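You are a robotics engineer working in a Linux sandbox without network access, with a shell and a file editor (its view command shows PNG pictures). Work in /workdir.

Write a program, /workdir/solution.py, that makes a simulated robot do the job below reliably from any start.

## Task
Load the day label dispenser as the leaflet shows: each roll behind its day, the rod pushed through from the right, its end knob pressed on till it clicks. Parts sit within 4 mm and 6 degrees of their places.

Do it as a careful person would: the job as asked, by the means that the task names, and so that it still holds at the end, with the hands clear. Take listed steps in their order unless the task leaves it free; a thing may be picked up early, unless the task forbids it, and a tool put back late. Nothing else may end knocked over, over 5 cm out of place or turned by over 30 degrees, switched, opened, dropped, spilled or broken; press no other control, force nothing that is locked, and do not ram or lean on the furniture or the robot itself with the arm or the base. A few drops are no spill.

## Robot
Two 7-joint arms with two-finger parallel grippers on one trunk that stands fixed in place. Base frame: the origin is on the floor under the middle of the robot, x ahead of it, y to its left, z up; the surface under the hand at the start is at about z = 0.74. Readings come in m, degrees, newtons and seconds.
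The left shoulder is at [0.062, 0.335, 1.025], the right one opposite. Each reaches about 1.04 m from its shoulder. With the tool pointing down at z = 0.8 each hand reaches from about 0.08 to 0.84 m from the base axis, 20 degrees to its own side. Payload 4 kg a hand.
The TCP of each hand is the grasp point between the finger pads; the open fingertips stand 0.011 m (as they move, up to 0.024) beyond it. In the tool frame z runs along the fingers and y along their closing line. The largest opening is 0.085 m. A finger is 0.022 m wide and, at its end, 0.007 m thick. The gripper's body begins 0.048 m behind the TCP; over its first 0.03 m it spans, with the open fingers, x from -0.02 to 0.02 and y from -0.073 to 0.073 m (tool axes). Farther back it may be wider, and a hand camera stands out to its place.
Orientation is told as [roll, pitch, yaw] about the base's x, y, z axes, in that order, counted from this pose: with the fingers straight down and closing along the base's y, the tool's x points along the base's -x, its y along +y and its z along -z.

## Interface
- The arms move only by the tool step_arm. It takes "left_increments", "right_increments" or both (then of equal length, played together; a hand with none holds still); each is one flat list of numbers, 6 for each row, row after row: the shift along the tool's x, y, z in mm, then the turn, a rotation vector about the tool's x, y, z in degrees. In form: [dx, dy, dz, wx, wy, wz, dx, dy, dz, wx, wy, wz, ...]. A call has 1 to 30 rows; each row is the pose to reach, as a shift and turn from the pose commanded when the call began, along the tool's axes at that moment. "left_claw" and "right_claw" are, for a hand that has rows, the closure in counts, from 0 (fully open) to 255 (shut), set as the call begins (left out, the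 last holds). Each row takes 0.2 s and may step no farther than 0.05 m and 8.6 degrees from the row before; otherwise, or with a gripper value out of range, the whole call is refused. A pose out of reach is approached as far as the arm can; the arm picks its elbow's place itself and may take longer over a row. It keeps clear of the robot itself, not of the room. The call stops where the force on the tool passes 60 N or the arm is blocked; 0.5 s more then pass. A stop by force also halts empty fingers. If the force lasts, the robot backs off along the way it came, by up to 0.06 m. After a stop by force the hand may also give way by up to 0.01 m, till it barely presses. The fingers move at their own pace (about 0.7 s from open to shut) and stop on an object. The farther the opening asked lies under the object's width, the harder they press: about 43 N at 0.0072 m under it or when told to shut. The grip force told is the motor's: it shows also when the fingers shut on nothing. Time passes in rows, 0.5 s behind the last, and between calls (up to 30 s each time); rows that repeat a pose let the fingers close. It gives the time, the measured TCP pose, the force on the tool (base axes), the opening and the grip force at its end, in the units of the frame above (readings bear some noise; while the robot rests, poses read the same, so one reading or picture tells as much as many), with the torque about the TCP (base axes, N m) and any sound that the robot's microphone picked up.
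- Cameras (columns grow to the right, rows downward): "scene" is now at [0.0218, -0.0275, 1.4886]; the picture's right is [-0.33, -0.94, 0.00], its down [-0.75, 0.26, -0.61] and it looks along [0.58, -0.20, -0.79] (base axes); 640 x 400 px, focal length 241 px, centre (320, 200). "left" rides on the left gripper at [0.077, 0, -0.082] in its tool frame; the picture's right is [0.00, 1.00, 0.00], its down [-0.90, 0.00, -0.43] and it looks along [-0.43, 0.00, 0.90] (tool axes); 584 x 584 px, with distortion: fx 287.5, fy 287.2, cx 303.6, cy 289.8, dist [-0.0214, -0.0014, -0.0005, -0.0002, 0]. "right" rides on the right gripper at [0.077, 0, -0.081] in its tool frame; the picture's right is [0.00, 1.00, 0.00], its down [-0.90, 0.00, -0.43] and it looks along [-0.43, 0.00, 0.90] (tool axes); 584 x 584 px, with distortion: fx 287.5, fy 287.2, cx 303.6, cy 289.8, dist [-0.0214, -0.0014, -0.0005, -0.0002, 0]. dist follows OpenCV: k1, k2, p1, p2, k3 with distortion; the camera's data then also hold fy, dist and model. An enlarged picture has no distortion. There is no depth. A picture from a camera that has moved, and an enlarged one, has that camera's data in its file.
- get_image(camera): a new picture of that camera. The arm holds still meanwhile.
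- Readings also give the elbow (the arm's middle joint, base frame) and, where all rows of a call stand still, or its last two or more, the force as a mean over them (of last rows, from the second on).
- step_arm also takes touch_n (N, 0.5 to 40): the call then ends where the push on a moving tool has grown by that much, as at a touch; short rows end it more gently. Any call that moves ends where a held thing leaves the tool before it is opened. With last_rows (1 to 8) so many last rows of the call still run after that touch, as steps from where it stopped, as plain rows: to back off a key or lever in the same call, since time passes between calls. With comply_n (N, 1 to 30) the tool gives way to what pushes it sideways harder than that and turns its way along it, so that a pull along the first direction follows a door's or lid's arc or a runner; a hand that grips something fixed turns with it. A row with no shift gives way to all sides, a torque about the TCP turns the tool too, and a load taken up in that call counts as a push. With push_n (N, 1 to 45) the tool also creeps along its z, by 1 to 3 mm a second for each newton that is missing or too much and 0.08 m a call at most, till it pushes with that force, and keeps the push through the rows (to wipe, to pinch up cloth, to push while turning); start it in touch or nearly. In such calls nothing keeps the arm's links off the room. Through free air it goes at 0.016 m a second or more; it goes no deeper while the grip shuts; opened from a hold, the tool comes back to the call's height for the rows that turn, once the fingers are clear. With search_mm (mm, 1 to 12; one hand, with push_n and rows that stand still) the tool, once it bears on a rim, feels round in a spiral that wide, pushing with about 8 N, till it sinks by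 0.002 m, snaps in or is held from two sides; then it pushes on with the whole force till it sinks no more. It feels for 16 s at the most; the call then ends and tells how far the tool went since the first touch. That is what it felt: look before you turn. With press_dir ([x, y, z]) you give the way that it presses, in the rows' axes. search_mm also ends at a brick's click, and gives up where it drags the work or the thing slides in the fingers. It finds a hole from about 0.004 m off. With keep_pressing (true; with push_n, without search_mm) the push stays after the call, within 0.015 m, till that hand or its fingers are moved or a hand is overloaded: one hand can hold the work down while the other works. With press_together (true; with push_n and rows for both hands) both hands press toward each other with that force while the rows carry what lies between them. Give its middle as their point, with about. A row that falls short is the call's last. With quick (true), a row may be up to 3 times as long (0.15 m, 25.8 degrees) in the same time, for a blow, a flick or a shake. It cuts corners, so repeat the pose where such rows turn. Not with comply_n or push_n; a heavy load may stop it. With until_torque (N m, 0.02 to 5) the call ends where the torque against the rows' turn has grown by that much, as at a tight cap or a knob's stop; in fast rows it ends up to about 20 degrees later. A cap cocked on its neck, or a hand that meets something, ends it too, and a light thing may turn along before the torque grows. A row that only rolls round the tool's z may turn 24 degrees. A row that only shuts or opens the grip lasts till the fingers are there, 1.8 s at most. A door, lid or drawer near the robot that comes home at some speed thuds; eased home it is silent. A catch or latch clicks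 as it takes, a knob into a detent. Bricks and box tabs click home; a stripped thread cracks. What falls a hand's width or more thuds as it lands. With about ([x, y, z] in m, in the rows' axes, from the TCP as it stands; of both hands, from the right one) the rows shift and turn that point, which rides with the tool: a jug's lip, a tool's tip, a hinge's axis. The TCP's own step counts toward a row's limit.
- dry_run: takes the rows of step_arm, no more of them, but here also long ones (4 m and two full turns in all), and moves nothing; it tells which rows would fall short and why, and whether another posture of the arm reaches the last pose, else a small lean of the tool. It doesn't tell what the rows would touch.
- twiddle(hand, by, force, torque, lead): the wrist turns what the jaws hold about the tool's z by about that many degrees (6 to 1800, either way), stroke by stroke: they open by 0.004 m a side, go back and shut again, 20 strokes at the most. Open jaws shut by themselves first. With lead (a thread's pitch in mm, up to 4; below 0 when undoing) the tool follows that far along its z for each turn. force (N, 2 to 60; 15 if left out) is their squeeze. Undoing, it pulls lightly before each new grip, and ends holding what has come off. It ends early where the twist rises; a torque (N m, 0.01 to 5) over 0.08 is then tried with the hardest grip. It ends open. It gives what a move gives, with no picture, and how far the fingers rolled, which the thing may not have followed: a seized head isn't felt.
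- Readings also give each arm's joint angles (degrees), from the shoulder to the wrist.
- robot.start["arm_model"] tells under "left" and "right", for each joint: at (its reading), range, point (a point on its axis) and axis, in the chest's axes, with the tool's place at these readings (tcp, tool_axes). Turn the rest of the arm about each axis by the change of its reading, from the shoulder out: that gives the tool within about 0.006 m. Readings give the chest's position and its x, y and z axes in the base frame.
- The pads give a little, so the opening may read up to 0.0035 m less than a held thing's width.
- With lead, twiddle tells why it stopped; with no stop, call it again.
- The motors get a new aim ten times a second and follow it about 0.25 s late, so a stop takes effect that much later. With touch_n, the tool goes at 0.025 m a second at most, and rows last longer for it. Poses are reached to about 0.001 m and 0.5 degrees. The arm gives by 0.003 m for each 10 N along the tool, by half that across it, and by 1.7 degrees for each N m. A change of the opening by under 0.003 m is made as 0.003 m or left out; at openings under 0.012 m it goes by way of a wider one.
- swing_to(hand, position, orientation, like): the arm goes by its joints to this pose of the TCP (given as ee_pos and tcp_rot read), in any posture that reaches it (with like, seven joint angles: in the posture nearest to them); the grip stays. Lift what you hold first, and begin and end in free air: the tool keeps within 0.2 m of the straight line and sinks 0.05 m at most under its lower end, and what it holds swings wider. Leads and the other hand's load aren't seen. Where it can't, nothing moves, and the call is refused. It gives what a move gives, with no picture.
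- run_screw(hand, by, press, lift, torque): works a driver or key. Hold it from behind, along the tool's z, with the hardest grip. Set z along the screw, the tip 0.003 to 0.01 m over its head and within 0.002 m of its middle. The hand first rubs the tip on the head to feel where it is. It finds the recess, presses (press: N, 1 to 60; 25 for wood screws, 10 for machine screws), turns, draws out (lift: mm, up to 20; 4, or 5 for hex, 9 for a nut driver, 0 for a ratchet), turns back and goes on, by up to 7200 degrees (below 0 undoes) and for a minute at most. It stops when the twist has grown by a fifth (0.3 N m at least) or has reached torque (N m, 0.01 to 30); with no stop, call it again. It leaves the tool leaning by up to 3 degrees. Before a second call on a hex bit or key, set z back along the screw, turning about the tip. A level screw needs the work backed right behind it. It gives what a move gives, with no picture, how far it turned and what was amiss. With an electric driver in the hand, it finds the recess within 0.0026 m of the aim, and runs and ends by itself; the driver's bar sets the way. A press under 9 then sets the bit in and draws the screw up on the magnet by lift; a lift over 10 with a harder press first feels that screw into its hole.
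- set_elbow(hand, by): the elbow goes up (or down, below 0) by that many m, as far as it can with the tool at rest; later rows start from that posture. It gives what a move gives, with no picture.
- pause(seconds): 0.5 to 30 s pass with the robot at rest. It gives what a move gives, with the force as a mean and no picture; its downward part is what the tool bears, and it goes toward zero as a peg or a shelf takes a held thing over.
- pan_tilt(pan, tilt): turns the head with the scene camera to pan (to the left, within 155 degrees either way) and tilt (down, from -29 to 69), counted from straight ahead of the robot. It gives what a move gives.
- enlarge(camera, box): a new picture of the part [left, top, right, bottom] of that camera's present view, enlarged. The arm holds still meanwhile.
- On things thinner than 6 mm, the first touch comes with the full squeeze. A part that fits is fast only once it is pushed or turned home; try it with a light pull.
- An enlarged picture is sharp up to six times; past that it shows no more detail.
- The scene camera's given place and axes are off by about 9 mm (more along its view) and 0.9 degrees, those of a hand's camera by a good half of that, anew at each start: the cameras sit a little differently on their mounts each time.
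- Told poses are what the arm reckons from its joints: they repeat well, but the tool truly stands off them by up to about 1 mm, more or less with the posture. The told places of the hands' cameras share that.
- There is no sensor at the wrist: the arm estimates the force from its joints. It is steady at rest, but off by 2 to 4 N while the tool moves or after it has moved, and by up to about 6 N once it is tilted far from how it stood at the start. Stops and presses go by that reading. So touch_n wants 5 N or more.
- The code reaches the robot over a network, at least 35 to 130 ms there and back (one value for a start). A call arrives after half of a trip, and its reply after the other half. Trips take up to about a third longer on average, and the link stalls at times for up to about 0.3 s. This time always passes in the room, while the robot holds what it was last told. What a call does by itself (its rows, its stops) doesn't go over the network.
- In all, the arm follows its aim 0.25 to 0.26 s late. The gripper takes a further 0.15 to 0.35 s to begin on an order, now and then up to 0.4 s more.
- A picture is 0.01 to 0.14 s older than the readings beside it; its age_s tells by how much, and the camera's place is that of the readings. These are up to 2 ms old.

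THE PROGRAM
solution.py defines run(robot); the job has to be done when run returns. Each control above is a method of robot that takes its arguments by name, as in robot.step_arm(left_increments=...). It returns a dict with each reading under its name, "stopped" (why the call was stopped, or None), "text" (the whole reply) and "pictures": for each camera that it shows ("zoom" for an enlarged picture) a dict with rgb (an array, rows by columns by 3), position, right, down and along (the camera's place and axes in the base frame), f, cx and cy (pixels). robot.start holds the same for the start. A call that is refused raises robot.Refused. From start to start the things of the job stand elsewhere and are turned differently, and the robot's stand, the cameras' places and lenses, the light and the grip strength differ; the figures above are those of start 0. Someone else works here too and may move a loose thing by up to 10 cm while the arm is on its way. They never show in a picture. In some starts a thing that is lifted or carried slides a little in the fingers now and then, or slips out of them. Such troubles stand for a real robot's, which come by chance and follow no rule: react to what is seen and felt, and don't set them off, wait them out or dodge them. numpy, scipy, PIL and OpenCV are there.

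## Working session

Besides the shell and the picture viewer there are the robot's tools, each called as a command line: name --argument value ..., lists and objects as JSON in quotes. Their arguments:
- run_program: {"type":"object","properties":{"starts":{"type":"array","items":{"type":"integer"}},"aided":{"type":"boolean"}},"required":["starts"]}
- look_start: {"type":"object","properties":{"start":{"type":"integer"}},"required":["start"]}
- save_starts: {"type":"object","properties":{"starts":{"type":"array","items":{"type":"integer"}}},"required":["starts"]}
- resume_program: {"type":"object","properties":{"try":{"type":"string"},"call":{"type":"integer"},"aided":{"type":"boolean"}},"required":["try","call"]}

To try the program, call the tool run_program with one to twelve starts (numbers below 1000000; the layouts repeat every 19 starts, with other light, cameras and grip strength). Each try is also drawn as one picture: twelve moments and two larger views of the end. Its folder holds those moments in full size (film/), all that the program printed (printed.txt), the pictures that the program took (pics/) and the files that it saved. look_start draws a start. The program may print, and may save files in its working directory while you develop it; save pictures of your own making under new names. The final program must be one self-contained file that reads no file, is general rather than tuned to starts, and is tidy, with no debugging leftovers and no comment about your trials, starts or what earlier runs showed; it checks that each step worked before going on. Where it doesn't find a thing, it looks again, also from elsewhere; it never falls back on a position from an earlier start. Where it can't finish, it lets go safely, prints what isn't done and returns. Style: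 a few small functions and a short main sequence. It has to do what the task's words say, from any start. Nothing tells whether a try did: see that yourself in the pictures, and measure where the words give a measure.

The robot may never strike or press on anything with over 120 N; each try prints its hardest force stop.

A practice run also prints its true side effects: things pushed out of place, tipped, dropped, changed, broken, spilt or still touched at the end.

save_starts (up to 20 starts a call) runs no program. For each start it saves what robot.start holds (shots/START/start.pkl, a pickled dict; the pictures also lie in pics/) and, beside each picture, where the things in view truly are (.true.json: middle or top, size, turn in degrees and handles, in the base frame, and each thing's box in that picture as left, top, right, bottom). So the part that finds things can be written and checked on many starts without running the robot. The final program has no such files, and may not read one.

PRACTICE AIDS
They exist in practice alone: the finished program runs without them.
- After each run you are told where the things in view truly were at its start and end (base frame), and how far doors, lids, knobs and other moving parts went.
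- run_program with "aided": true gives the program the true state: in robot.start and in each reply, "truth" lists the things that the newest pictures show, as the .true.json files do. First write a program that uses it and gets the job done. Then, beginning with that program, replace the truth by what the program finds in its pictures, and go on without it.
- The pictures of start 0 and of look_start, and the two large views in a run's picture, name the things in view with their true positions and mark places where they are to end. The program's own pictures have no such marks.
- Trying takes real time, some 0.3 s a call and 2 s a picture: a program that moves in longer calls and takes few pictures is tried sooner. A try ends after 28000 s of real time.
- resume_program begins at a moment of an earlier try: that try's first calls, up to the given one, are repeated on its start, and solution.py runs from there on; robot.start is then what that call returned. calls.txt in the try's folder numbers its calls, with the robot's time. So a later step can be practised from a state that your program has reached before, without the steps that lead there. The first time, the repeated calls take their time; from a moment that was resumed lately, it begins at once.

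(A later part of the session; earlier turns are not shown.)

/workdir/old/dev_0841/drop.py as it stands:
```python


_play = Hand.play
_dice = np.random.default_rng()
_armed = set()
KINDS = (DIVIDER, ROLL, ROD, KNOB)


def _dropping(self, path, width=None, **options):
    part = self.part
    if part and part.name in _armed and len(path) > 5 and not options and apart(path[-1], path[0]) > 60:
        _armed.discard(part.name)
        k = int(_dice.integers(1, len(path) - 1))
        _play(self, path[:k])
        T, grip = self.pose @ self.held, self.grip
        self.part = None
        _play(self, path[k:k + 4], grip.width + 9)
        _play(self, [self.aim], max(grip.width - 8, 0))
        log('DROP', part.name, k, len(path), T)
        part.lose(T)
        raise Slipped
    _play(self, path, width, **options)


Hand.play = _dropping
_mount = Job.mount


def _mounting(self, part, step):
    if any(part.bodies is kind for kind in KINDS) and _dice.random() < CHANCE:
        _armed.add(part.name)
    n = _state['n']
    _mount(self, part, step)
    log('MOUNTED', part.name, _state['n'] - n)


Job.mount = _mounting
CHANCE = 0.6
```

```bash
cd /workdir; cat dev/hand.py; cat dev/dbg.py dev/drop.py
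```

```text
# ---------------------------------------------------------------- parts and grips

@dataclass(eq=False)
class Part:
    name: str
    bodies: list
    rest: list
    seat: np.ndarray
    width: float
    play: float
    near: tuple = (0, 0)
    colour: tuple = None
    hands: tuple = ("left", "right")
    pose: np.ndarray = None
    seen: np.ndarray = None
    home: np.ndarray = None
    astray: bool = False

    def corners(self, T):
        return apply(T, np.concatenate(self.bodies))

    def lose(self):
        """Keeps its last known pose only as the place to look first."""
        self.pose, self.seen, self.astray = None, self.seen if self.pose is None else self.pose, True


@dataclass(eq=False)
class Grip:
    """A hand at H in the frame of a part at T. A usual grip is one that the part can be put in its place with."""
    hand: "Hand"
    T: np.ndarray
    H: np.ndarray
    width: float
    gape: float
    usual: bool = True
    cost: float = 0


def grasp(hand, part, lean, share=1.0):
    """The usual pose of the hand on a part; the more it leans, the less deep it goes, to keep off the part's rest."""
    if part.bodies is DIVIDER:
        return turn(y=-lean) @ turn(z=180) @ DOWN @ shift(z=26 * share - 24)
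    back, tilt, depth, room = (0, 0, 14, 30) if part.bodies is ROLL else (3.5, 25, 9, 23) if part.bodies is ROD else (3, 8, 6, 11)
    room -= ((part.width + part.play) / 2 + 7) * np.sin(np.radians(abs(lean))) + 11 * np.sin(np.radians(tilt))
    return across(hand, part.width, max(min(room, depth * share), 3), back, lean, tilt)


def across(hand, width, depth, back=0.0, lean=0.0, tilt=0.0):
    """The pose of a hand that shuts along x, its fingertips that deep and its camera to its own side."""
    return (shift(y=back * hand.side) @ turn(y=-lean) @ turn(x=-tilt * hand.side) @ turn(z=180 + 90 * hand.side)
            @ DOWN @ shift(z=depth - tips(width)))


def least_lean(hand, part, *poses):
    return next((lean for lean in range(0, 45, 3) if all(hand.reaches(T @ grasp(hand, part, lean)) for T in poses)), 45)


def usual_grips(hand, part, T, seat):
    flat = part.bodies is DIVIDER
    ends = [turn(z=0), turn(z=180)] if len(part.hands) == 2 else [turn(z=0)]
    effort = least_lean(hand, part, seat)
    for end, side, lean, share in product(ends, [0] if flat else [0, 180], range(-45, 46, 3), (1, 0.6, 0.25)):
        H = grasp(hand, part, lean, share)
        if hand.name in part.hands and (not flat or lean > -16 and hand.reaches(seat @ H)):
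            cost = effort + 40 * (1 - share) + flat * abs(lean - effort) / 3
            yield Grip(hand, T @ end @ turn(y=side), H, part.width, part.width + part.play, True, cost)


def other_grips(hand, part, T):
    """Grips on a fallen part: a divider by its faces or two edges, the rod by its shaft, the others across or by their ends."""
    if part.bodies is DIVIDER:
        deep = {6: 0, 4.5: 1, 3: 3, 1.5: 30, 0: 60, -1.5: 90}
        jaws = [(T, shift(z=-33), 3, {-16: 0, -22: 24}, 100), (T, shift(z=-28) @ turn(x=90), 76, deep, 125)]
        jaws += [(T, shift(z=z) @ turn(z=90), 65, deep, cost) for z, cost in ((-40, 100), (-22, 110), (-55, 110))]
    elif part.bodies is ROD:
        low = hand.name in part.hands and part.home is not None and T[2, 3] < TABLE + 20
        jaws = [(T @ turn(y=angle), shift(y=y) @ turn(x=90), 10, {6: 0, 4: 2, 2: 10}, abs(y - 120) / 5 - 60)
                for angle, y in product(range(45, 136, 5), range(60, 181, 20)) if low]
    else:
        jaws = [(T @ turn(y=angle), turn(x=90), part.width, {4: 0, 0: 5, -4: 20}, 100) for angle in range(0, 180, 15)]
        jaws += [(T, np.eye(4), np.ptp(part.bodies[0][:, 1]), {5: 0, -3: 10}, 125)]
    for pose, J, width, depths, cost in jaws:
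        for angle, spin, depth in product(range(0, 360, 6), (0, 180), depths):
            H = J @ turn(y=angle) @ turn(z=spin) @ shift(z=depth - tips(width))
            in_the_way = abs(100 - between(H[:3, 2], DOWN[:3, 2])) / 3 if part.bodies is DIVIDER else 0
            yield Grip(hand, pose, H, width, min(width + (8 if part.bodies is ROD else 14), 85), False, cost + depths[depth] + in_the_way)


def meeting(left, right):
    """How a part must be turned so that two hands on it come from above, each from its own side."""
    up, aside = -unit(left[:3, 2] + right[:3, 2] + 1e-6), unit(right[:3, 2] - left[:3, 2] + 1e-6)
    T = np.eye(4)
    T[:3, :3] = np.cross(aside, up), aside, up
    return T


# ---------------------------------------------------------------- hands

class Hand:
    def __init__(self, robot, name):
        self.robot, self.name = robot, name
        self.side = 1 if name == "left" else -1
        self.shoulder = np.array([62.0, 335.0 * self.side, 1025.0])
        self.rest = shift(380, 440 * self.side, 980) @ turn(z=180) @ DOWN
        self.other = self.part = self.grip = self.held = None
        self.heard = ""
        self.read(robot.pause(seconds=0.5))
        self.whole = View(robot.get_image(camera=name)["pictures"][name])
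        self.lens = inv(self.pose) @ self.whole.told
        self.mount = np.eye(4)

    def read(self, reply):
        angles = Rotation.from_euler("xyz", reply[self.name + "_tcp_rot"], degrees=True).as_rotvec(degrees=True)
        self.aim = self.pose = twist(np.r_[1000 * np.array(reply[self.name + "_ee_pos"]), angles]) @ DOWN
        self.opening, self.joints = 1000 * reply[self.name + "_opening"], reply[self.name + "_joint angles"]
        self.force = np.array(reply[self.name + "_wrist_force"])
        self.heard += str(reply.get("heard"))

    def clicked(self):
        return "snap" in self.heard or "click" in self.heard

    def check(self, reply):
        """Raises Slipped if the fingers have lost their part."""
        told = f"({self.name} hand): the held thing left" in str(reply["stopped"])
        if self.part and (told or 1000 * reply[self.name + "_opening"] < max(self.grip.width - 5, 1.2)):
            self.part.pose, self.part = self.pose @ self.held, None
            raise Slipped

    def reaches(self, T):
        return all(norm(apply(T, [0, 0, z]) - self.shoulder) < 715 for z in (-310, -360))

    def leaned(self, T, angle):
        """T leaned about its origin toward the shoulder."""
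        axis = unit((T[:3, 3] - self.shoulder)[1::-1] * [1, -1])
        return shift(*T[:3, 3]) @ turn(*angle * axis) @ shift(*-T[:3, 3]) @ T

    def eased(self, T):
        """T at the safe height or above, leaned as much as the reach asks."""
        T = shift(z=max(self.safe_height() - T[2, 3], 0)) @ T
        return next(filter(self.reaches, (self.leaned(T, angle) for angle in range(0, 13, 2))), T)

    def strain(self, T):
        """How awkward a pose is; infinite for one that the arm can't take."""
        slant, spin = between(T[:3, 2], DOWN[:3, 2]), between(T[:2, 0] + 1e-6, (T[:3, 3] - self.shoulder)[:2])
        return slant + max(spin - 120, 0) if slant < 56 and spin < 155 and self.reaches(T) else np.inf

    def play(self, path, width=None, **options):
        """Goes through the poses, a row for each, unless it is stopped."""
        if width is not None:
            options[self.name + "_claw"] = int(np.clip(3 * (85 - width), 0, 255))
        for i in range(0, len(path), 30):
            rows = [float(v) for T in path[i:i + 30] for v in untwist(inv(self.aim) @ T)]
            reply = self.robot.step_arm(**{self.name + "_increments": rows}, **options)
            self.read(reply)
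            self.check(reply)
            self.other.check(reply)
            if reply["stopped"]:
                return
            goal = path[i:i + 30][-1]
            if apart(goal, self.pose) < 2.5:
                self.aim = goal @ twist(0.3 * untwist(inv(goal) @ self.pose))

    def move(self, *poses, step=40.0, **options):
        path = []
        for last, goal in zip((self.aim,) + poses, poses):
            way = untwist(inv(last) @ goal)
            n = int(max(norm(way[:3]) / step, norm(way[3:]) / 8.0)) + 1
            path += [last @ twist(way * (i + 1) / n) for i in range(n)]
        self.play(path, **options)

    def safe_height(self):
        """The height at which the hand and what it holds pass over all that stands on the table."""
        hang = self.pose[2, 3] - self.part.corners(self.pose @ self.held)[:, 2].min() if self.part else 0
        return TABLE + max(125, 102 + hang)

    def at(self, goal):
        return norm(untwist(inv(goal) @ self.pose)) < 5

    def cross(self, goal, **options):
        """Up, across and down to the goal; the wrist turns the way that keeps it off its stops."""
        up, over = self.eased(self.pose), self.eased(goal)
        far = norm(untwist(inv(up) @ over)[3:]) > 130 or up[1, 0] * over[1, 0] < 0 > up[0, 0] + over[0, 0]
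        self.move(up, *[shift(*(up + over)[:3, 3] / 2) @ turn(z=180) @ DOWN] * bool(far), over, goal, **options)
        return self.at(goal)

    def rise(self, height):
        for _ in range(4):
            if self.pose[2, 3] < height - 5:
                self.move(shift(z=height - self.pose[2, 3]) @ self.pose)

    def unwind(self):
        """Swings the arm into an easy posture."""
        self.rise(self.safe_height() + 60)
        place = [0.5, 0.15 * self.side, 0.98] if self.part else list(self.rest[:3, 3] / 1000)
        with suppress(self.robot.Refused):
            reply = self.robot.swing_to(hand=self.name, position=place, orientation=[0, 0, 180], like=[0, 20, 0, 90, 0, 70, 0])
            self.read(reply)
            self.check(reply)

    def travel(self, goal, **options):
        """Goes to the goal, by way of an easier posture if need be; tells whether it got there."""
        cramped = abs(self.joints[4]) > 75 or self.joints[5] < 10 or abs(self.joints[6]) > 165
        if not (cramped and self.other.at(self.other.rest)) and self.cross(goal, **options):
            return True
        log('unwind', self.name, self.joints, inv(goal) @ self.pose)
        self.unwind()
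        return self.cross(goal, **options)

    def park(self):
        if not self.at(self.rest):
            self.travel(self.rest)

    def facing(self, T, distance):
        """The pose from which the camera looks along the -z of T at its origin."""
        return T @ DOWN @ shift(0.15 * distance, 0, -distance) @ shift(*-self.lens[:3, 3])

    def hover(self, target, distance, spin=180, lean=0, **options):
        """Takes the camera to where it looks down on the target, leaning as much as the reach asks."""
        for angle in range(lean, 60, 3):
            T = self.facing(self.leaned(shift(*target) @ turn(z=spin), angle), distance)
            T[2, 3] = max(T[2, 3], self.safe_height())
            if self.reaches(T):
                break
        self.travel(T, **options)

    def look(self, points=None, margin=10):
        """A picture from the hand's camera, enlarged round the points if any are given."""
        if points is None:
            picture = self.robot.get_image(camera=self.name)["pictures"][self.name]
        else:
            around = (points[:, None] + box(*[(-margin, margin)] * 3)).reshape(-1, 3)
            uv = self.whole.project(around, self.pose @ self.lens @ self.mount).clip(0, self.whole.size)
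            half = max(np.ptp(uv, axis=0).max() / 2, 48)
            middle = ((uv.min(0) + uv.max(0)) / 2).clip(half, self.whole.size - half)
            picture = self.robot.enlarge(camera=self.name, box=[int(v) for v in np.r_[middle - half, middle + half]])["pictures"]["zoom"]
        view = View(picture, self.mount).without(gripper(self.opening), self.pose)
        return view.without(gripper(self.other.opening), self.other.pose) if self.other.part else view

    def survey(self, points=None, margin=10):
        """Like look, but without what the hand holds."""
        view = self.look(points, margin)
        return view.without(self.part.bodies, self.pose @ self.held) if self.part else view

    def poise(self, grip):
        return self.travel(grip.T @ grip.H @ shift(z=-50), width=grip.gape)

    def seize(self, part, grip):
        """From the poise, shuts the fingers on the part; backs off again if they don't find it."""
        goal = grip.T @ grip.H
        self.move(goal @ shift(z=-35), width=grip.gape)
        self.move(goal, step=5, touch_n=8)
        log('reach', part.name, inv(goal) @ self.pose)
        if apart(self.pose, goal) < 4:
            self.play([self.aim], grip.width - 8)
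            log('grip', self.opening)
            if -2 < self.opening - grip.width < (0.7 if part.bodies is KNOB and grip.usual else 1.5):
                self.part, self.grip, self.held = part, grip, inv(self.pose) @ grip.T
                return True
            self.play([self.aim], grip.gape)
        self.move(self.pose @ shift(z=-50), step=15)
        return False

    def release(self):
        self.part.pose, self.part = self.pose @ self.held, None
        self.play([self.aim], self.grip.width + 8)
        self.move(self.pose @ shift(z=-45), step=12)

    def holding(self, T):
        """The hand's pose that puts the held part at T."""
        return T @ inv(self.held)

    def slides(self):
        """The poses that the held part may have slid to."""
        pad = self.pose @ shift(z=tips(self.grip.width) - 8)
        return [pad @ twist([x, 0, z, 0, angle, 0]) @ inv(pad) @ self.pose @ self.held
                for x in (0, -5, 5) for z in (0, -4, 4, 8, 12, 16, 20, 25) for angle in (0, -5, 5, -12, 12)]

    def feed(self, T, way, step):
        """Pushes the held part along the way to T for as long as it keeps going; gives how far short it stays."""
        before, short = np.inf, (T - self.pose @ self.held)[:3, 3] @ way
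        while 0.7 < short < before - 1.5:
            self.move(self.holding(T), step=step, touch_n=7)
            before, short = short, (T - self.pose @ self.held)[:3, 3] @ way
        return short


# ---- development only
_state = {'reply': None, 'n': 0}


def _fmt(v):
    if isinstance(v, np.ndarray) and v.shape == (4, 4):
        return _fmt(untwist(v))
    if isinstance(v, (np.ndarray, list, tuple)):
        return '[' + ' '.join(_fmt(x) for x in v) + ']'
    if isinstance(v, (float, np.floating)):
        return f'{v:.2f}' if abs(v) < 1.5 else f'{v:.1f}'
    return str(v)


_logfile = open('log.txt', 'w')


def log(*a):
    print(_state['n'], *map(_fmt, a), file=_logfile, flush=True)


class _Spy:
    def __init__(self, robot):
        self.robot, self.start, self.Refused = robot, robot.start, robot.Refused
        self.last = {}

    def __getattr__(self, name):
        def call(**k):
            r = getattr(self.robot, name)(**k)
            _state['n'] += 1
            if r.get('stopped') and ('touch_n' not in k or 'touch' not in r['stopped'] and 'force' not in r['stopped']):
                log('STOP', name, r['stopped'][:200])
            for line in r['text'].splitlines():
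                if any(w in line.lower() for w in ('sound', 'click', 'thud', 'heard')):
                    log('SOUND', line[:200])
            _watch(r)
            if name in ('enlarge', 'get_image') and r.get('truth'):
                print(_state['n'], [(t['name'], t['centre'], t['yaw'], t['tilt']) for t in r['truth']], file=_truthfile, flush=True)
            return r
        return call


_truthfile = open('truth.txt', 'w')
_run = run


def run(robot):
    _run(_Spy(robot))


def _keep(job):
    import pickle
    state = dict(base=job.base, mounts=[h.mount for h in job.hands], poses=[p.pose for p in job.parts],
                 waiting=[job.parts.index(p) for p in job.waiting], homes=[p.home for p in job.parts])
    pickle.dump(state, open(f"state{_state['n']:03d}.pkl", 'wb'))


def _restore(robot, path):
    import pickle
    state = pickle.load(open(path, 'rb'))
    job = _state['job'] = Job(robot)
    job.base, job.waiting = state['base'], [job.parts[i] for i in state['waiting']]
    for h, m in zip(job.hands, state['mounts']):
        h.mount = m
    for p, T in zip(job.parts, state['poses']):
        p.pose = T
    for p, T, r in zip(job.parts, state.get('homes', state['poses']), state.get('rests', [None] * 15)):
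        p.home = T
        if r is not None:
            old = box((-39, 39), (-25, 25), (-74, -52)) if p in job.dividers else p.rest[0] if p is not job.rod else box((-18, 18), (20, 227), (-27, -12))
            p.home = np.r_[np.linalg.lstsq(np.c_[old, np.ones(8)], r, rcond=None)[0].T, [[0, 0, 0, 1]]]
    return job


def _watch(r):
    job = _state.get('job')
    for hand in job.hands if job and r.get('truth') and 'left_ee_pos' in r else ():
        if hand.part:
            probe = copy(hand)
            probe.read(r)
            T = probe.pose @ hand.held
            mid = apply(T, [0, 0, -28] if hand.part.bodies is DIVIDER else [0, 120, 0] if hand.part.bodies is ROD else [0, 0, 0])
            kind = {'divider': 'roll divider', 'rod': 'dispenser rod', 'dispenser': 'xx'}.get(hand.part.name.split()[0], hand.part.name.lower().split()[0])
            near = [t for t in r['truth'] if kind in t['name'] and 'pad' not in t['name'] and 'rest' not in t['name']]
            if near:
                t = min(near, key=lambda t: norm(1000 * np.array(t['centre']) - mid))
                off = 1000 * np.array(t['centre']) - mid
                last = _state.get(hand.name, np.zeros(3))
                if norm(off) > 4 and norm(off - last) > 3:
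                    log('TRUE', hand.part.name, 'off', off, 'at', 1000 * np.array(t['centre']), t['yaw'], t['tilt'], probe.opening)
                _state[hand.name] = off


_play = Hand.play
_dice = np.random.default_rng()
_armed = set()


def _dropping(self, path, width=None, **options):
    part = self.part
    if part and part.name in _armed and len(path) > 5 and not options and apart(path[-1], path[0]) > 60:
        _armed.discard(part.name)
        k = min(int(_dice.integers(1, 19)), len(path))
        _play(self, path[:k])
        T, grip = self.pose @ self.held, self.grip
        self.part = None
        _play(self, path[k:k + 4] or [self.aim], grip.width + 9)
        _play(self, [self.aim], max(grip.width - 8, 0))
        log('DROP', part.name, k, len(path), T)
        part.pose = T
        raise Slipped
    _play(self, path, width, **options)


Hand.play = _dropping
_mount = Job.mount


def _mounting(self, part, step):
    if part.name not in _state and _dice.random() < CHANCE['d' if part.bodies is DIVIDER else 'r' if part.bodies is ROLL else part.name]:
        _armed.add(part.name)
    _state[part.name] = n = _state['n']
    try:
        _mount(self, part, step)
        log('MOUNTED', part.name, _state['n'] - n)
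    except Unfinished as e:
        log('GAVEUP', part.name, _state['n'] - n, e)
        raise


Job.mount = _mounting
CHANCE = dict(d=0.25, r=0.3, rod=0.5, knob=0.4)
```

```bash
cd /workdir; sed -n 1,310p dev/job.py
```

```text
# ---------------------------------------------------------------- the job

HOPS = sorted(product((0, -1.3, 1.3), repeat=2), key=norm) + [(0, -2.6), (2.6, 0), (0, 2.6), (-2.6, 0)]
VIEWPOINTS = [(-10, -230), (-10, 200), (-150, 150), (100, -300), (100, 250), (-150, -300), (-50, 0), (-50, 450), (-50, -480)]
CALIBRATION = [(-50, 0, 320, 180, 0), (-50, 90, 240, 180, 0), (-50, -90, 240, 180, 0), (-50, 0, 260, 180, 28), (-160, 0, 220, 90, 0),
               (-50, 0, 260, 90, 28), (-50, 0, 330, 180, 0), (0, 0, 220, 270, 0), (-50, 0, 260, 270, 28)]


class Job:
    def __init__(self, robot):
        self.robot, self.dice = robot, np.random.default_rng(0)
        self.hands = self.left, self.right = Hand(robot, "left"), Hand(robot, "right")
        self.left.other, self.right.other = self.right, self.left
        self.case = Part("dispenser", CASE, [], np.eye(4), 74, 11)
        self.dividers = [Part(f"divider {i + 1}", DIVIDER, STAND, shift(0, bay(i + 0.5), 76), 3, 20, (-80, -280)) for i in range(6)]
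        self.rolls = [Part(f"{day} roll", ROLL, RACK, shift(0, bay(i), 35.5), 51, 20, (-140, 110), DAYS[day]) for i, day in enumerate(DAYS)]
        self.rod = Part("rod", ROD, ROD_REST, shift(0, -126, 38), 23, 16, (80, -240), None, ("right",))
        self.knob = Part("knob", KNOB, KNOB_REST, shift(0, 126, 38), 24, 11, (30, 220), DAYS["Wednesday"], ("left",))
        self.parts = self.dividers + self.rolls + [self.rod, self.knob]
        self.waiting = list(self.parts)
        self.base = shift(580, 0, TABLE)

    def call(self, hand):
        """Gives the hand the table to itself."""
        if not hand.other.part:
            hand.other.park()
        return hand

    def nearest(self, point):
        return self.call(min(self.hands, key=lambda hand: norm(point - hand.shoulder)))

    def rests(self):
        return [apply(part.home, body) for part in self.parts if part.home is not None for body in part.rest]

    def obstacles(self, part):
        bodies = [apply(other.pose, body) for other in self.parts if other is not part and other.pose is not None for body in other.bodies]
        bodies += [apply(self.base, body) for body in CASE] + self.rests() * part.astray
        return [ConvexHull(body) for body in [TABLE_TOP] + bodies]

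    def clearing(self, hand):
        """The hand's pose that sets its part on the table where there is most room among the things."""
        corners, hulls = np.concatenate(self.rests()), self.obstacles(hand.part)[1:]
        spots = [shift(*self.dice.choice(corners, 3).mean(0)[:2], TABLE + 10) @ turn(z=180) @ DOWN for _ in range(300)]
        T = min(spots, key=lambda T: overlap(T[None, :3, 3], hulls) + 999 * (not hand.reaches(shift(z=40) @ T)))
        return shift(z=max(TABLE - hand.part.corners(T @ hand.held)[:, 2].min(), tips(hand.grip.width) - 10)) @ T

    def berth(self, hand):
        """The hand's pose that puts its part down: on its rest, or on the table if it was taken from elsewhere."""
        if hand.part is self.rod and self.rod.home is not None:
            return min((hand.holding(self.rod.home @ turn(y=angle)) for angle in range(0, 360, 3)), key=hand.strain)
        return self.clearing(hand) if hand.part.astray and hand.part is not self.rod else hand.grip.T @ hand.grip.H

    def let_go(self):
        """Empties both hands."""
        for hand in sorted(self.hands, key=lambda hand: hand.part in self.waiting):
            with suppress(Slipped):
                if hand.part in self.waiting:
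                    goal = self.berth(self.call(hand))
                    if hand.travel(shift(z=40) @ goal):
                        hand.move(goal, step=5, touch_n=7)
                if hand.part:
                    hand.release()

    # ------------------------------------------------------------ the dispenser

    def overlook(self, first, only=None):
        """Yields a hand and its view from one high place after another, beginning near the first."""
        for place in [first[:2, 3]] + [self.base[:2, 3] + offset for offset in VIEWPOINTS]:
            spot = np.r_[place + self.dice.uniform(-25, 25, 2), TABLE]
            hand = only or self.nearest(spot)
            hand.hover(spot, 440, width=None if hand.part else 85)
            yield hand, hand.survey()

    def seek_dispenser(self, only=None):
        for _, view in self.overlook(self.base, only):
            T, support = find_dispenser(view)
            log('seek D', support, T)
            if support > 0.65:
                self.base = on_table(T)
                return
        raise Unfinished("the dispenser is nowhere to be seen")

    def see_strip(self, hand):
        view = hand.survey(apply(self.base, STRIP_CORNERS))
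        for part in self.dividers:
            view = view if part in self.waiting else view.without(DIVIDER, self.base @ part.seat)
        return fit_strip(view, self.base)

    def sight(self, hand, spin=180):
        """Measures the dispenser with the hand that is to work on it."""
        for _ in range(3):
            hand.hover(apply(self.base, [-51, 0, 10]), 220, spin + heading(forward(self.base)))
            T, support = self.see_strip(hand)
            log('sight', hand.name, support, T)
            if support > (0.55 if apart(T, self.base) < 2 else 0.8):
                self.base = T
                return
            self.seek_dispenser(hand)
        raise Unfinished("the dispenser can't be measured")

    def calibrate(self, hand):
        """Finds how the camera sits on the hand from views of the day strip."""
        views = []
        for x, y, distance, spin, lean in CALIBRATION:
            hand.hover(apply(self.base, [x, y, 10]), distance, spin, lean)
            views.append(hand.look(apply(self.base, STRIP_CORNERS), 20))
        start, v = self.base, np.zeros(10)

        def misses(v):
            corners = apply(start @ twist([*v[6:9], 0, 0, v[9]]), STRIP_CORNERS)
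            errors = [(view.project(corners, view.told @ twist(v[:6])) - uv).ravel() * 700 / view.f[0] for view, uv in seen]
            return np.concatenate(errors + [v[:6] / [5, 5, 8, 0.5, 0.5, 0.5], [start[2, 3] + v[8] - TABLE]])

        for _ in range(2):
            fits = (fit_strip(view, self.base, (10, 10, 10, 1, 1, 3)) for view in views)
            fits = [found if found[1] > 0.9 else find_dispenser(view) for view, found in zip(views, fits)]
            seen = [(view, view.project(apply(T, STRIP_CORNERS))) for view, (T, support) in zip(views, fits) if support > 0.85]
            v = least_squares(misses, v, loss="soft_l1").x
            hand.mount, self.base = twist(v[:6]), start @ twist([*v[6:9], 0, 0, v[9]])
            for view in views:
                view.pose = view.told @ hand.mount
            log('mount', hand.name, v, len(seen), misses(v).std())
        return len(seen) > 5 and misses(v).std() < 2.5

    def prepare(self):
        T, support = best(find_dispenser(View(self.robot.start["pictures"][hand.name])) for hand in self.hands)
        for hand in self.hands:
            hand.unwind()
        if support > 0.65:
            self.base = on_table(T)
        else:
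            self.seek_dispenser()
        for hand in self.hands:
            if not (self.calibrate(self.call(hand)) or self.seek_dispenser(hand) or self.calibrate(hand)):
                raise Unfinished("the cameras can't be calibrated")
        for part in [self.rod] + self.dividers + self.rolls + [self.knob]:
            if part.pose is None:
                self.seek(part)

    def hold_case(self, hand, y, *goals):
        """Grips the dispenser across its walls, so that the arm also reaches it at the goals."""
        ways = (shift(0, y, 20) @ across(hand, 74, 0, tilt=tilt) for tilt in (0, 10, 20, 30))
        H = min(ways, key=lambda H: min(max(hand.strain(T @ H) for T in (self.base, *goals)), 999 + H[2, 2]))
        grip = Grip(hand, self.base, H, 74, 85)
        return hand.poise(grip) and hand.seize(self.case, grip)

    def align(self):
        """Turns the dispenser to face the robot, and so that the rod's own rest is out of the rod's way."""
        saddles = apply(self.rod.pose, [[0, 40, 0], [0, 207, 0]])

        def clear(T, margin):
            return all(abs(x) > margin or not -430 < y < -110 for x, y, _ in apply(inv(T), saddles))

        for _ in range(3):
            backward = abs(heading(self.base)) > 90
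            if clear(self.base, 33) and not backward:
                return
            angles = sorted(range(-24, 25), key=lambda angle: abs(angle) + angle / 2)
            goals = [forward(self.base) @ turn(z=angle) for angle in angles]
            goal = next((T for T in goals if clear(T, 38)), goals[0])
            log('align', self.base, goal)
            hand = self.nearest(self.base[:3, 3])
            self.sight(hand)
            with suppress(Slipped):
                if self.hold_case(hand, 0, goal):
                    if backward:
                        hand.cross(hand.holding(shift(z=30) @ goal), step=10)
                    else:
                        hand.move(*(hand.holding(shift(z=8) @ T) for T in (self.base, goal)), step=4)
                    hand.feed(goal, DOWN[:3, 2], 2)
                    self.base = on_table(hand.pose @ hand.held)
                    hand.release()
            self.sight(hand)

    # ------------------------------------------------------------ finding the parts

    def vacant(self, T):
        """Whether no part is known to be at T."""
        return all(part.pose is None or apart(part.pose, T) > 14 for part in self.parts)

    def spot_dividers(self, hand, view, parts):
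        """Looks into the stand; for dividers that have never left it, also from above either end."""
        for stand, along in product(find_stand(view), (0, -80, 80)):
            if along:
                if all(part.astray for part in parts):
                    return
                hand.hover(apply(stand, [0, along, 0]), 400)
            close = hand.survey(apply(stand, box((-35, 35), (-145, 145), (0, 84))))
            fits = [measure(close, parts[-1], [stand @ shift(x, y + dy, 74) @ lean for x, dy, lean in product((-14, -7, 0, 7), range(0, 42, 3), LEANS)], LEVEL)
                    for y in range(105, -148, -42)]
            log('dividers', [(T[:2, 3], q) for T, q in fits])
            for T, support in fits:
                if parts and support > 0.7 and self.vacant(T):
                    part = parts.pop(0)
                    part.pose, part.astray = T, False

    def resting(self, hand, view, part, *lower):
        """Yields fits of a round part that lies level, at the height of its rest or at the lower ones."""
        width, height, yaws = ((24, 27, range(0, 360, 2)) if part is self.rod else (24, 20, range(0, 360, 15)) if part is self.knob else
                               (48, 33.5, range(-90, 90, 15)))
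        for height in (height, *lower):
            for spot in find_patches(likeness(plan(view, height), part.colour), width):
                spot = spot @ shift(z=height)
                T, _ = best_fit(view, part.bodies, [spot @ turn(z=yaw) for yaw in yaws], LEVEL)
                close = hand.survey(np.r_[part.corners(T), part.corners(spot)])
                if part is self.rod:
                    guesses = [T @ shift(x, y) @ turn(z=yaw) for x in (-3, 0, 3) for y in (-4, 0, 4) for yaw in np.arange(-3, 3.1, 0.5)]
                else:
                    guesses = [T] + [spot @ shift(x, y) @ turn(z=yaw) for x, y in product(range(-12, 13, 4), repeat=2) for yaw in yaws]
                yield measure(close, part, [best_fit(close, part.bodies, guesses, LEVEL)[0]], LEVEL)

    def fallen(self, hand, view, part):
        """Yields fits of a part that lies any way up."""
        for other in self.parts:
            if other.pose is not None and other.colour == part.colour and part.bodies is not DIVIDER:
                view = view.without(other.bodies, other.pose)
        for guesses in find_strays(view, part):
            close = hand.survey(part.corners(guesses[0]), 20)
            fits = (measure(close, part, [guess], FREE) for guess in guesses)
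            yield from sorted((found for found in fits if part.bodies is not DIVIDER or abs(facing(view, found[0])) > 0.4), key=lambda found: -found[1])[:1]

    def likeliest(self, view, part, fits):
        """The first sure fit, or else the best, among those that no other part accounts for."""
        found = []
        for T, support in fits:
            log('spot', part.name, support, T)
            if self.vacant(T) and (part.bodies is not ROLL or colour_at(view, T) == part.colour):
                found.append((T, support))
                if support > 0.86:
                    break
        return best(found)

    def study(self, hand, part, T):
        """Measures a fallen part from two sides."""
        middle, views = part.corners(T).mean(0), []
        ray = unit(middle - hand.pose[:3, 3])
        for aside in (-45, 45):
            hand.hover(middle + [0.5 * aside, aside, 0], 190)
            view = hand.survey(part.corners(T), 20)
            for other in self.parts:
                if other.pose is not None and other.corners(other.pose)[:, 2].max() > middle[2] + 10:
                    view = view.without(other.bodies, other.pose)
            views.append(view)
        return measure_fallen(views, part, T, ray)

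    def seek(self, wanted):
        """Looks about until it knows where the wanted part is, and notes the others of its kind on the way."""
        usual = forward(self.base) @ shift(*wanted.near)
        stand = [apply(part.home, body) for part in self.dividers if part.home is not None for body in STAND]
        for tried, (hand, view) in enumerate(self.overlook(usual if wanted.seen is None else wanted.seen)):
            missing = [part for part in self.waiting if part.bodies is wanted.bodies and part.pose is None]
            beside = view.without(DISPENSER, self.base)
            if wanted.bodies is DIVIDER:
                self.spot_dividers(hand, beside, sorted(missing, key=lambda part: part.astray))
            for part in missing:
                if not (part.astray or part.bodies is DIVIDER):
                    T, support = self.likeliest(view, part, self.resting(hand, beside, part))
                    part.pose = upright(T) if support > 0.78 else None
            if wanted.pose is None and (wanted.astray or tried > 3):
                fits = self.resting(hand, beside.without(stand * (tried % 2)), wanted, 11.5) if wanted is self.rod else self.fallen(hand, view.without(MARKINGS, self.base), wanted)
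                T, support = self.likeliest(view, wanted, fits)
                if support > 0.6:
                    T, support = self.study(hand, wanted, T)
                    log('study', wanted.name, support, T)
                    wanted.pose, wanted.astray = T if support > 0.68 else None, True
            if wanted.pose is not None:
                for part in missing:
                    part.home = part.pose if part.home is None and not part.astray else part.home
                return
        raise Unfinished(f"the {wanted.name} is nowhere to be seen")

    # ------------------------------------------------------------ taking them up

    def grips(self, hand, part, T):
        """A hand's grips on the part; the unusual ones are worth less if the other hand can't finish the work."""
        grips = list(usual_grips(hand, part, T, self.base @ part.seat))
        if part.astray:
            detour = 0 if any(usual_grips(hand.other, part, T, self.base @ part.seat)) else 60
            grips += [replace(grip, cost=grip.cost + detour) for grip in other_grips(hand, part, T)]
        return grips

    def choose(self, part, failed):
        """The easiest grip on the part that has room and is unlike those that failed."""
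        hulls, T = self.obstacles(part), part.pose if part.bodies is DIVIDER else upright(part.pose)
        grips = [grip for hand in self.hands for grip in self.grips(hand, part, T)]
        for grip in grips:
            G = grip.T @ grip.H
            grip.cost += grip.hand.strain(G) + norm(G[:3, 3] - grip.hand.shoulder) / 100
            grip.cost += 40 * sum(abs(G[:3, 1] @ F[:3, 1]) > 0.9 and G[:3, 2] @ F[:3, 2] > 0.98 and apart(G, F) < 12 for F in failed)
        grips.sort(key=lambda grip: grip.cost)
        return next((grip for grip in grips if grip.cost < np.inf and has_room(grip.T @ grip.H, grip, hulls)), None)

    def refine(self, hand, part, T, slack):
        """Measures a part closely from the poise."""
        guesses = [T @ twist([x, y, 0, 0, 0, angle]) for x in (0, -4, 4) for y in (0, -2, 2, -4, 4, -6, 6) for angle in (0, -4, 4)]
        leans = LEANS if part.bodies is DIVIDER else LEANS[:1]
        return measure(hand.look(part.corners(T)), part, [G @ lean for G in guesses for lean in leans], slack)

    def dislodge(self, part):
        """Draws a divider that lies awkwardly down its slope and toward free room with the fingertips."""
        T = part.pose
        normal = T[:3, 1] * np.sign(T[2, 1])
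        if part.bodies is DIVIDER and normal[2] > 0.7:
            points, hulls = apply(T, filled(DIVIDER)), self.obstacles(part)
            gain = 2 * normal + 0.2 * unit(self.base[:3, 3] - T[:3, 3]) + self.dice.normal(0, 0.1, 3)
            inside = (np.abs(apply(inv(self.base), points.mean(0))[:2]) < (30, 107)).all()
            way = max(((self.base @ turn(z=angle))[:3, 1] for angle in range(0, 360, 180 if inside else 10)),
                      key=lambda way: gain @ way - sum(np.clip(overlap(points + far * way, hulls) / 6, 0, 1) for far in (8, 20, 40, 60)))
```

```bash
cd /workdir; sed -n 311,610p dev/job.py; cat ev.py
```

```text
            spot = apply(T, [0, 0, -26]) + 12 * np.cross(normal, np.cross(way, normal))
            hand = self.nearest(spot)
            H = next(H for H in (shift(*spot) @ turn(y=-lean) @ turn(z=180) @ DOWN @ shift(z=-tips(0)) for lean in range(0, 90, 5)) if hand.reaches(H))
            if hand.travel(shift(z=20) @ H, width=12):
                hand.move(shift(z=-10) @ H, step=3, touch_n=6)
                log('drag', inv(H) @ hand.pose, way)
                hand.move(shift(*50 * way) @ hand.pose, step=3, push_n=7)
                log('dragged', inv(H) @ hand.pose)
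                hand.move(shift(z=30) @ hand.pose)
                self.sight(hand)

    def take(self, part, grip):
        """From the poise, makes sure where a part on its rest is, and grips it."""
        hand = grip.hand
        if not part.astray:
            T, support = self.refine(hand, part, grip.T, (4, 4, 1, 0, 0, 4))
            log('hover', part.name, hand.name, grip.width, grip.cost, support, T, inv(grip.T) @ T)
            if support < 0.7:
                for other in self.waiting:
                    other.pose = None if other.bodies is part.bodies and other is not part else other.pose
                return False
            grip.T = part.pose = T
        return hand.seize(part, grip)

    def pick(self, part):
        """Takes the part up in a usual grip and gives the hand that holds it."""
        failed, sighted = [], None
        for _ in range(9):
            if part.pose is None:
                self.seek(part)
            grip = self.choose(part, failed)
            log('choose', part.name, part.astray, grip and (grip.hand.name, grip.width, grip.cost), part.pose)
            if grip:
                hand = self.call(grip.hand)
                if hand is not sighted and grip.usual:
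                    self.sight(sighted := hand, self.spin(hand, part))
                if not hand.poise(grip):
                    failed += [grip.T @ grip.H] * 2
                    continue
                if self.take(part, grip):
                    hand.move(shift(z=20) @ hand.pose, step=8)
                    for _ in range(3 if part.bodies is DIVIDER or grip.width == part.width and abs(grip.H[1, 1]) < 0.5 else 0):
                        hand = hand if hand.grip.usual else self.pass_over(hand)
                    if hand.grip.usual:
                        if hand is not sighted:
                            self.sight(self.call(hand), self.spin(hand, part))
                        return hand
                    self.let_go()
                    part.lose()
                    continue
                failed.append(grip.T @ grip.H)
            self.dislodge(part)
            part.lose()
        raise Unfinished(f"the {part.name} can't be picked up")

    def spin(self, hand, part):
        return 180 if part.bodies is DIVIDER or part is self.rod else 180 + 90 * hand.side

    def pass_over(self, giver):
        """The other hand takes the part over in a better grip; gives the hand that holds it then."""
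        taker, part = giver.other, giver.part
        giver.move(shift(z=max(giver.safe_height() - giver.pose[2, 3], 0)) @ giver.pose)
        if giver.grip.width > 10:
            self.adopt(giver, *measure(giver.look(part.corners(giver.pose @ giver.held), 20), part, giver.slides(), (3, 3, 3, 4, 4, 4)))
        own, place = inv(giver.held), shift(min(self.base[0, 3], 600), np.clip(self.base[1, 3], -50, 50), TABLE + 165)
        place = place @ turn(z=self.dice.uniform(-15, 15))
        hulls = [ConvexHull(apply(own, body)) for body in gripper(giver.grip.width) + [CAMERA]]
        plans = []
        for grip in self.grips(taker, part, np.eye(4)):
            T = place @ meeting(*[own, grip.T @ grip.H][::giver.side])
            plans.append((grip.cost + giver.strain(T @ own) + taker.strain(T @ grip.T @ grip.H)
                          + abs(90 - between(own[:3, 2], (grip.T @ grip.H)[:3, 2])) * 2, T, grip))
        for cost, T, grip in sorted(plans, key=lambda plan: plan[0]):
            if cost < np.inf and has_room(grip.T @ grip.H, grip, hulls):
                there = self.call(giver).travel(T @ own)
                grip.T = giver.pose @ giver.held @ grip.T
                if not (there and taker.poise(grip)):
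                    return giver
                if part.bodies is not DIVIDER:
                    found, support = self.refine(taker, part, grip.T, FREE)
                    grip.T = found if support > 0.75 else grip.T
                log('pass', cost, grip.width, grip.usual)
                if not taker.seize(part, grip):
                    return giver
                giver.release()
                return taker
        log('no pass')
        return giver

    # ------------------------------------------------------------ putting them in

    def adopt(self, hand, T, support):
        log('held', hand.part.name, support, hand.opening, inv(hand.pose @ hand.held) @ T)
        if support > 0.55:
            hand.held = inv(hand.pose) @ T
        return bool(support > 0.55)

    def regard(self, hand, doubt=False):
        """Measures how the part sits in the fingers."""
        if hand.part.bodies is not DIVIDER:
            hand.held = DOWN @ upright(DOWN @ hand.held)
        part, T = hand.part, hand.pose @ hand.held
        if part.bodies is DIVIDER:
            view = hand.look(apply(T, DIVIDER_EDGE[0]), 30)
            found, support = fit_held_divider(view, T)
            if doubt or support < 0.7 or apart(found, T) > 1.3:
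                log('doubt', support, inv(T) @ found)
                other = hand.other
                other.travel(other.facing(shift(*T[:3, 3]) @ turn(z=heading(self.base) + 20 * other.side) @ turn(x=-50 * other.side)
                                          @ turn(z=180 + 90 * other.side), 330))
                self.adopt(hand, *measure(other.look(part.corners(T), 30), part, hand.slides(), (4, 0.3, 4, 0.3, 5, 0.3)))
                other.park()
                found, support = fit_held_divider(view, hand.pose @ hand.held)
            return self.adopt(hand, found, support) or doubt
        view = hand.look(part.corners(T), 15)
        if part is self.rod:
            return self.adopt(hand, *fit_held_rod(view, hand.look(apply(T, [[0, 253, 0]]), 40), T))
        return self.adopt(hand, *measure(view, part, hand.slides(), (0.5, 4, 4, 4, 0, 0.5)))

    def seat_for(self, hand, *also):
        """Where the held part belongs, a round one rolled about its axis as the arm's reach asks."""
        part, seat = hand.part, self.base @ hand.part.seat
        if part.bodies is DIVIDER:
            return seat
        wanted = seat @ grasp(hand, part, least_lean(hand, part, seat, *also))
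        return seat @ turn(y=untwist(inv(seat) @ wanted @ hand.held)[4])

    def lower(self, hand):
        """Feels for the mouth of the slot or bay, and lets the part down into it."""
        part, down, seat = hand.part, DOWN[:3, 2], self.seat_for(hand)
        above, entry = (25, 15) if part.bodies is DIVIDER else (82, 68)
        if part.bodies is ROLL:
            fingertips = apply(inv(self.base) @ hand.holding(seat), box((-11, 11), (-32, 32), [tips(part.width)]))
            seat = shift(z=max(32.5 - fingertips[:, 2].min(), 0)) @ seat
        hand.move(hand.holding(shift(z=above + 12) @ seat), step=15)
        hand.feed(shift(z=above) @ seat, down, 4)
        for hop in HOPS:
            aim = shift(*self.base[:3, :2] @ hop) @ seat
            hand.move(hand.holding(shift(z=above) @ aim))
            short = hand.feed(shift(z=entry) @ aim, down, 2)
            log('hop', hop, short)
            if short < 2:
                short = hand.feed(aim, down, 4)
                log('lower', part.name, short, inv(self.base @ part.seat) @ hand.pose @ hand.held)
                return short < (10 if part.bodies is DIVIDER else 45)
        return False

    def load(self, part):
        hand, above = self.pick(part), shift(z=50 if part.bodies is DIVIDER else 92)
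        for tried in range(3):
            there = hand.travel(hand.holding(above @ self.seat_for(hand)))
            T, support = self.see_strip(hand)
            log('strip', support, inv(self.base) @ T)
            if tried or support < 0.5 or apart(T, self.base) > 3:
                self.sight(hand, self.spin(hand, part))
                there = hand.travel(hand.holding(above @ self.seat_for(hand)))
            if there and self.regard(hand, tried or part.astray) and self.lower(hand):
                hand.release()
                return

    def in_place(self, part):
        """Looks whether a part sits where it belongs."""
        seat = self.base @ part.seat
        hand = min(self.hands, key=lambda hand: apart(hand.pose, seat))
        aside = -15 if part.bodies is DIVIDER else 0
        self.call(hand).hover(apply(seat, [-20, aside, 0]), 150, self.spin(hand, part) + heading(self.base))
        view = hand.look(part.corners(seat), 20)
        heights, slack = ((0, 10, 20), 4) if part.bodies is DIVIDER else ([0], 0)
        T, support = measure(view, part, [seat @ shift(x, y, z) for x in (0, -3, 3) for y in (0, -1.5, 1.5) for z in heights], (3, 2, slack, 2, 0, 2))
        log('check', part.name, support, inv(seat) @ T)
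        return support > 0.55 and apart(T, seat) < 5 and (part.bodies is not ROLL or printed(view, T))

    def thread(self, rod):
        """Pushes the rod through from the right, while the left hand holds the dispenser."""
        hand, way = self.pick(rod), self.base[:3, 1]
        standoff = shift(*self.base[:3, :3] @ [24, -270, 10])
        lane = standoff @ self.base @ rod.seat
        if not (hand.travel(hand.holding(standoff @ self.seat_for(hand, lane))) and self.hold_case(self.left, 113) and self.regard(hand)):
            return False
        bush = self.base @ shift(0, -113, 38)
        guesses = [bush @ shift(x, 0, z) for x in range(-9, 10, 3) for z in range(-6, 7, 3)]
        T, support = best_fit(hand.survey(apply(bush, BUSH[0]), 15), BUSH, guesses, (3, 0, 3, 0, 0, 0), 1)
        log('bush', support, inv(bush) @ T)
        if support < 0.6:
            return False
        seat = shift(*(T - bush)[:3, 3]) @ self.seat_for(hand, lane)
        outside = hand.holding(shift(*-248 * way) @ seat)
        hand.move(outside, step=10)
        short = 228 + hand.feed(shift(*-228 * way) @ seat, way, 1.5)
        for x, z in HOPS:
            steer = T @ turn(x=np.degrees(z / max(240 - short, 60)), z=np.degrees(x / max(240 - short, 60))) @ inv(T)
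            if x or z:
                hand.move(hand.holding(steer @ shift(*-(short + 9) * way) @ seat), step=5)
            short = hand.feed(steer @ seat, way, 4)
            log('rod', (x, z), short)
            if short < 2:
                hand.move(shift(*14 * way) @ hand.pose, step=2, touch_n=6)
                log('home', inv(seat) @ hand.pose @ hand.held)
                hand.release()
                return True
        hand.move(outside, step=10)
        return False

    def pinch(self, way, distance):
        """Moves both hands toward each other along the way."""
        reply = self.robot.step_arm(**{hand.name + "_increments": [*map(float, way @ hand.pose[:3, :3] * hand.side * distance), 0, 0, 0]
                                       for hand in self.hands})
        for hand in self.hands:
            hand.read(reply)

    def press(self, way):
        """Squeezes knob and rod together till the knob clicks, then eases off."""
        hand, steps = self.left, 0
        while steps < 25 and -hand.force @ way < 40 and not hand.clicked():
            self.pinch(way, 1.5)
            steps += 1
        log('press', steps, hand.force @ way, hand.clicked())
        while steps and -hand.force @ way > 3:
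            self.pinch(way, -1.5)
            steps -= 1
        log('eased', steps, hand.force @ way)

    def cap(self, knob):
        """Presses the knob on from the left, while the shut right hand backs the rod."""
        hand, way = self.pick(knob), -self.base[:3, 1]
        head = self.base @ self.rod.seat
        behind = head @ across(self.right, 0, 5, 25, least_lean(self.right, self.rod, head), 25)
        outside = hand.holding(shift(*-30 * way) @ self.seat_for(hand))
        if not (hand.travel(outside) and self.right.travel(shift(*25 * way) @ behind, width=0)):
            return False
        self.right.move(behind, step=3, touch_n=7)
        log('behind', inv(behind) @ self.right.pose)
        hand.heard = ""
        for x, z in HOPS * self.regard(hand):
            aim = shift(*self.base[:3, :3] @ [x, 0, z]) @ self.seat_for(hand)
            hand.move(hand.holding(shift(*-20 * way) @ aim), step=5)
            short = hand.feed(aim, way, 1.5)
            log('touch', (x, z), short)
            if short < 8:
                self.press(way)
                break
        if hand.clicked():
            hand.release()
        else:
            hand.move(outside, step=5)
        self.right.move(shift(*15 * way) @ behind, step=5)
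        self.sight(self.call(hand), self.spin(hand, knob))
        return hand.clicked() and self.in_place(knob)

    def mount(self, part, step):
        """Repeats a step until its part is in place."""
        for _ in range(6):
            done = False
            with suppress(Slipped):
                done = step(part)
            self.let_go()
            if done or step == self.load and self.in_place(part):
                part.pose = self.base @ part.seat
                self.waiting.remove(part)
                return
            part.lose()
        raise Unfinished(f"the {part.name} doesn't go into its place")

    def mount_all(self, parts, step):
        """A part that is hidden or hemmed in gets a second chance when the others are out of its way."""
        for part in parts:
            with suppress(Unfinished):
                self.mount(part, step)
            self.let_go()
            _keep(self)
        for part in parts:
            if part in self.waiting:
                self.mount(part, step)


def run(robot):
    job = Job(robot)
    _state['job'] = job
    try:
        job.prepare()
        job.align()
        _keep(job)
        job.mount_all(job.dividers, job.load)
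        job.mount_all(job.rolls, job.load)
        job.mount_all([job.rod], job.thread)
        job.mount_all([job.knob], job.cap)
    except (Unfinished, robot.Refused) as reason:
        job.let_go()
        print(f"Stopped: {reason}. Not in place: {', '.join(part.name for part in job.waiting)}.")
    for hand in job.hands:
        hand.park()
"events per run: python ev.py 028"
import sys,glob,re
for f in sorted(glob.glob(f'runs/{sys.argv[1]}_*/log.txt')):
    out=[];drop={}
    for l in open(f):
        l=l.replace('divider ','d').replace(' roll',''); w=l.split()
        if w[1]=='DROP': drop[w[2]]=w[0]
        elif w[1]=='STOP' and 'left the tool' in l: out.append(f'real@{w[0]}')
        elif w[1]=='STOP': out.append(f'stop@{w[0]}')
        elif w[1]=='GAVEUP': out.append(f'**{w[2]}@{drop.get(w[2],"-")}..{w[0]} {"unseen" if "nowhere" in l else "nopick" if "picked" in l else "other"}')
        elif w[1]=='MOUNTED' and (w[2] in drop or int(w[3])>42): out.append(f'{w[2][:4]}@{drop.get(w[2],"-"+w[0])}+{w[3]}')
    print(f.split('/')[1],*out)
```

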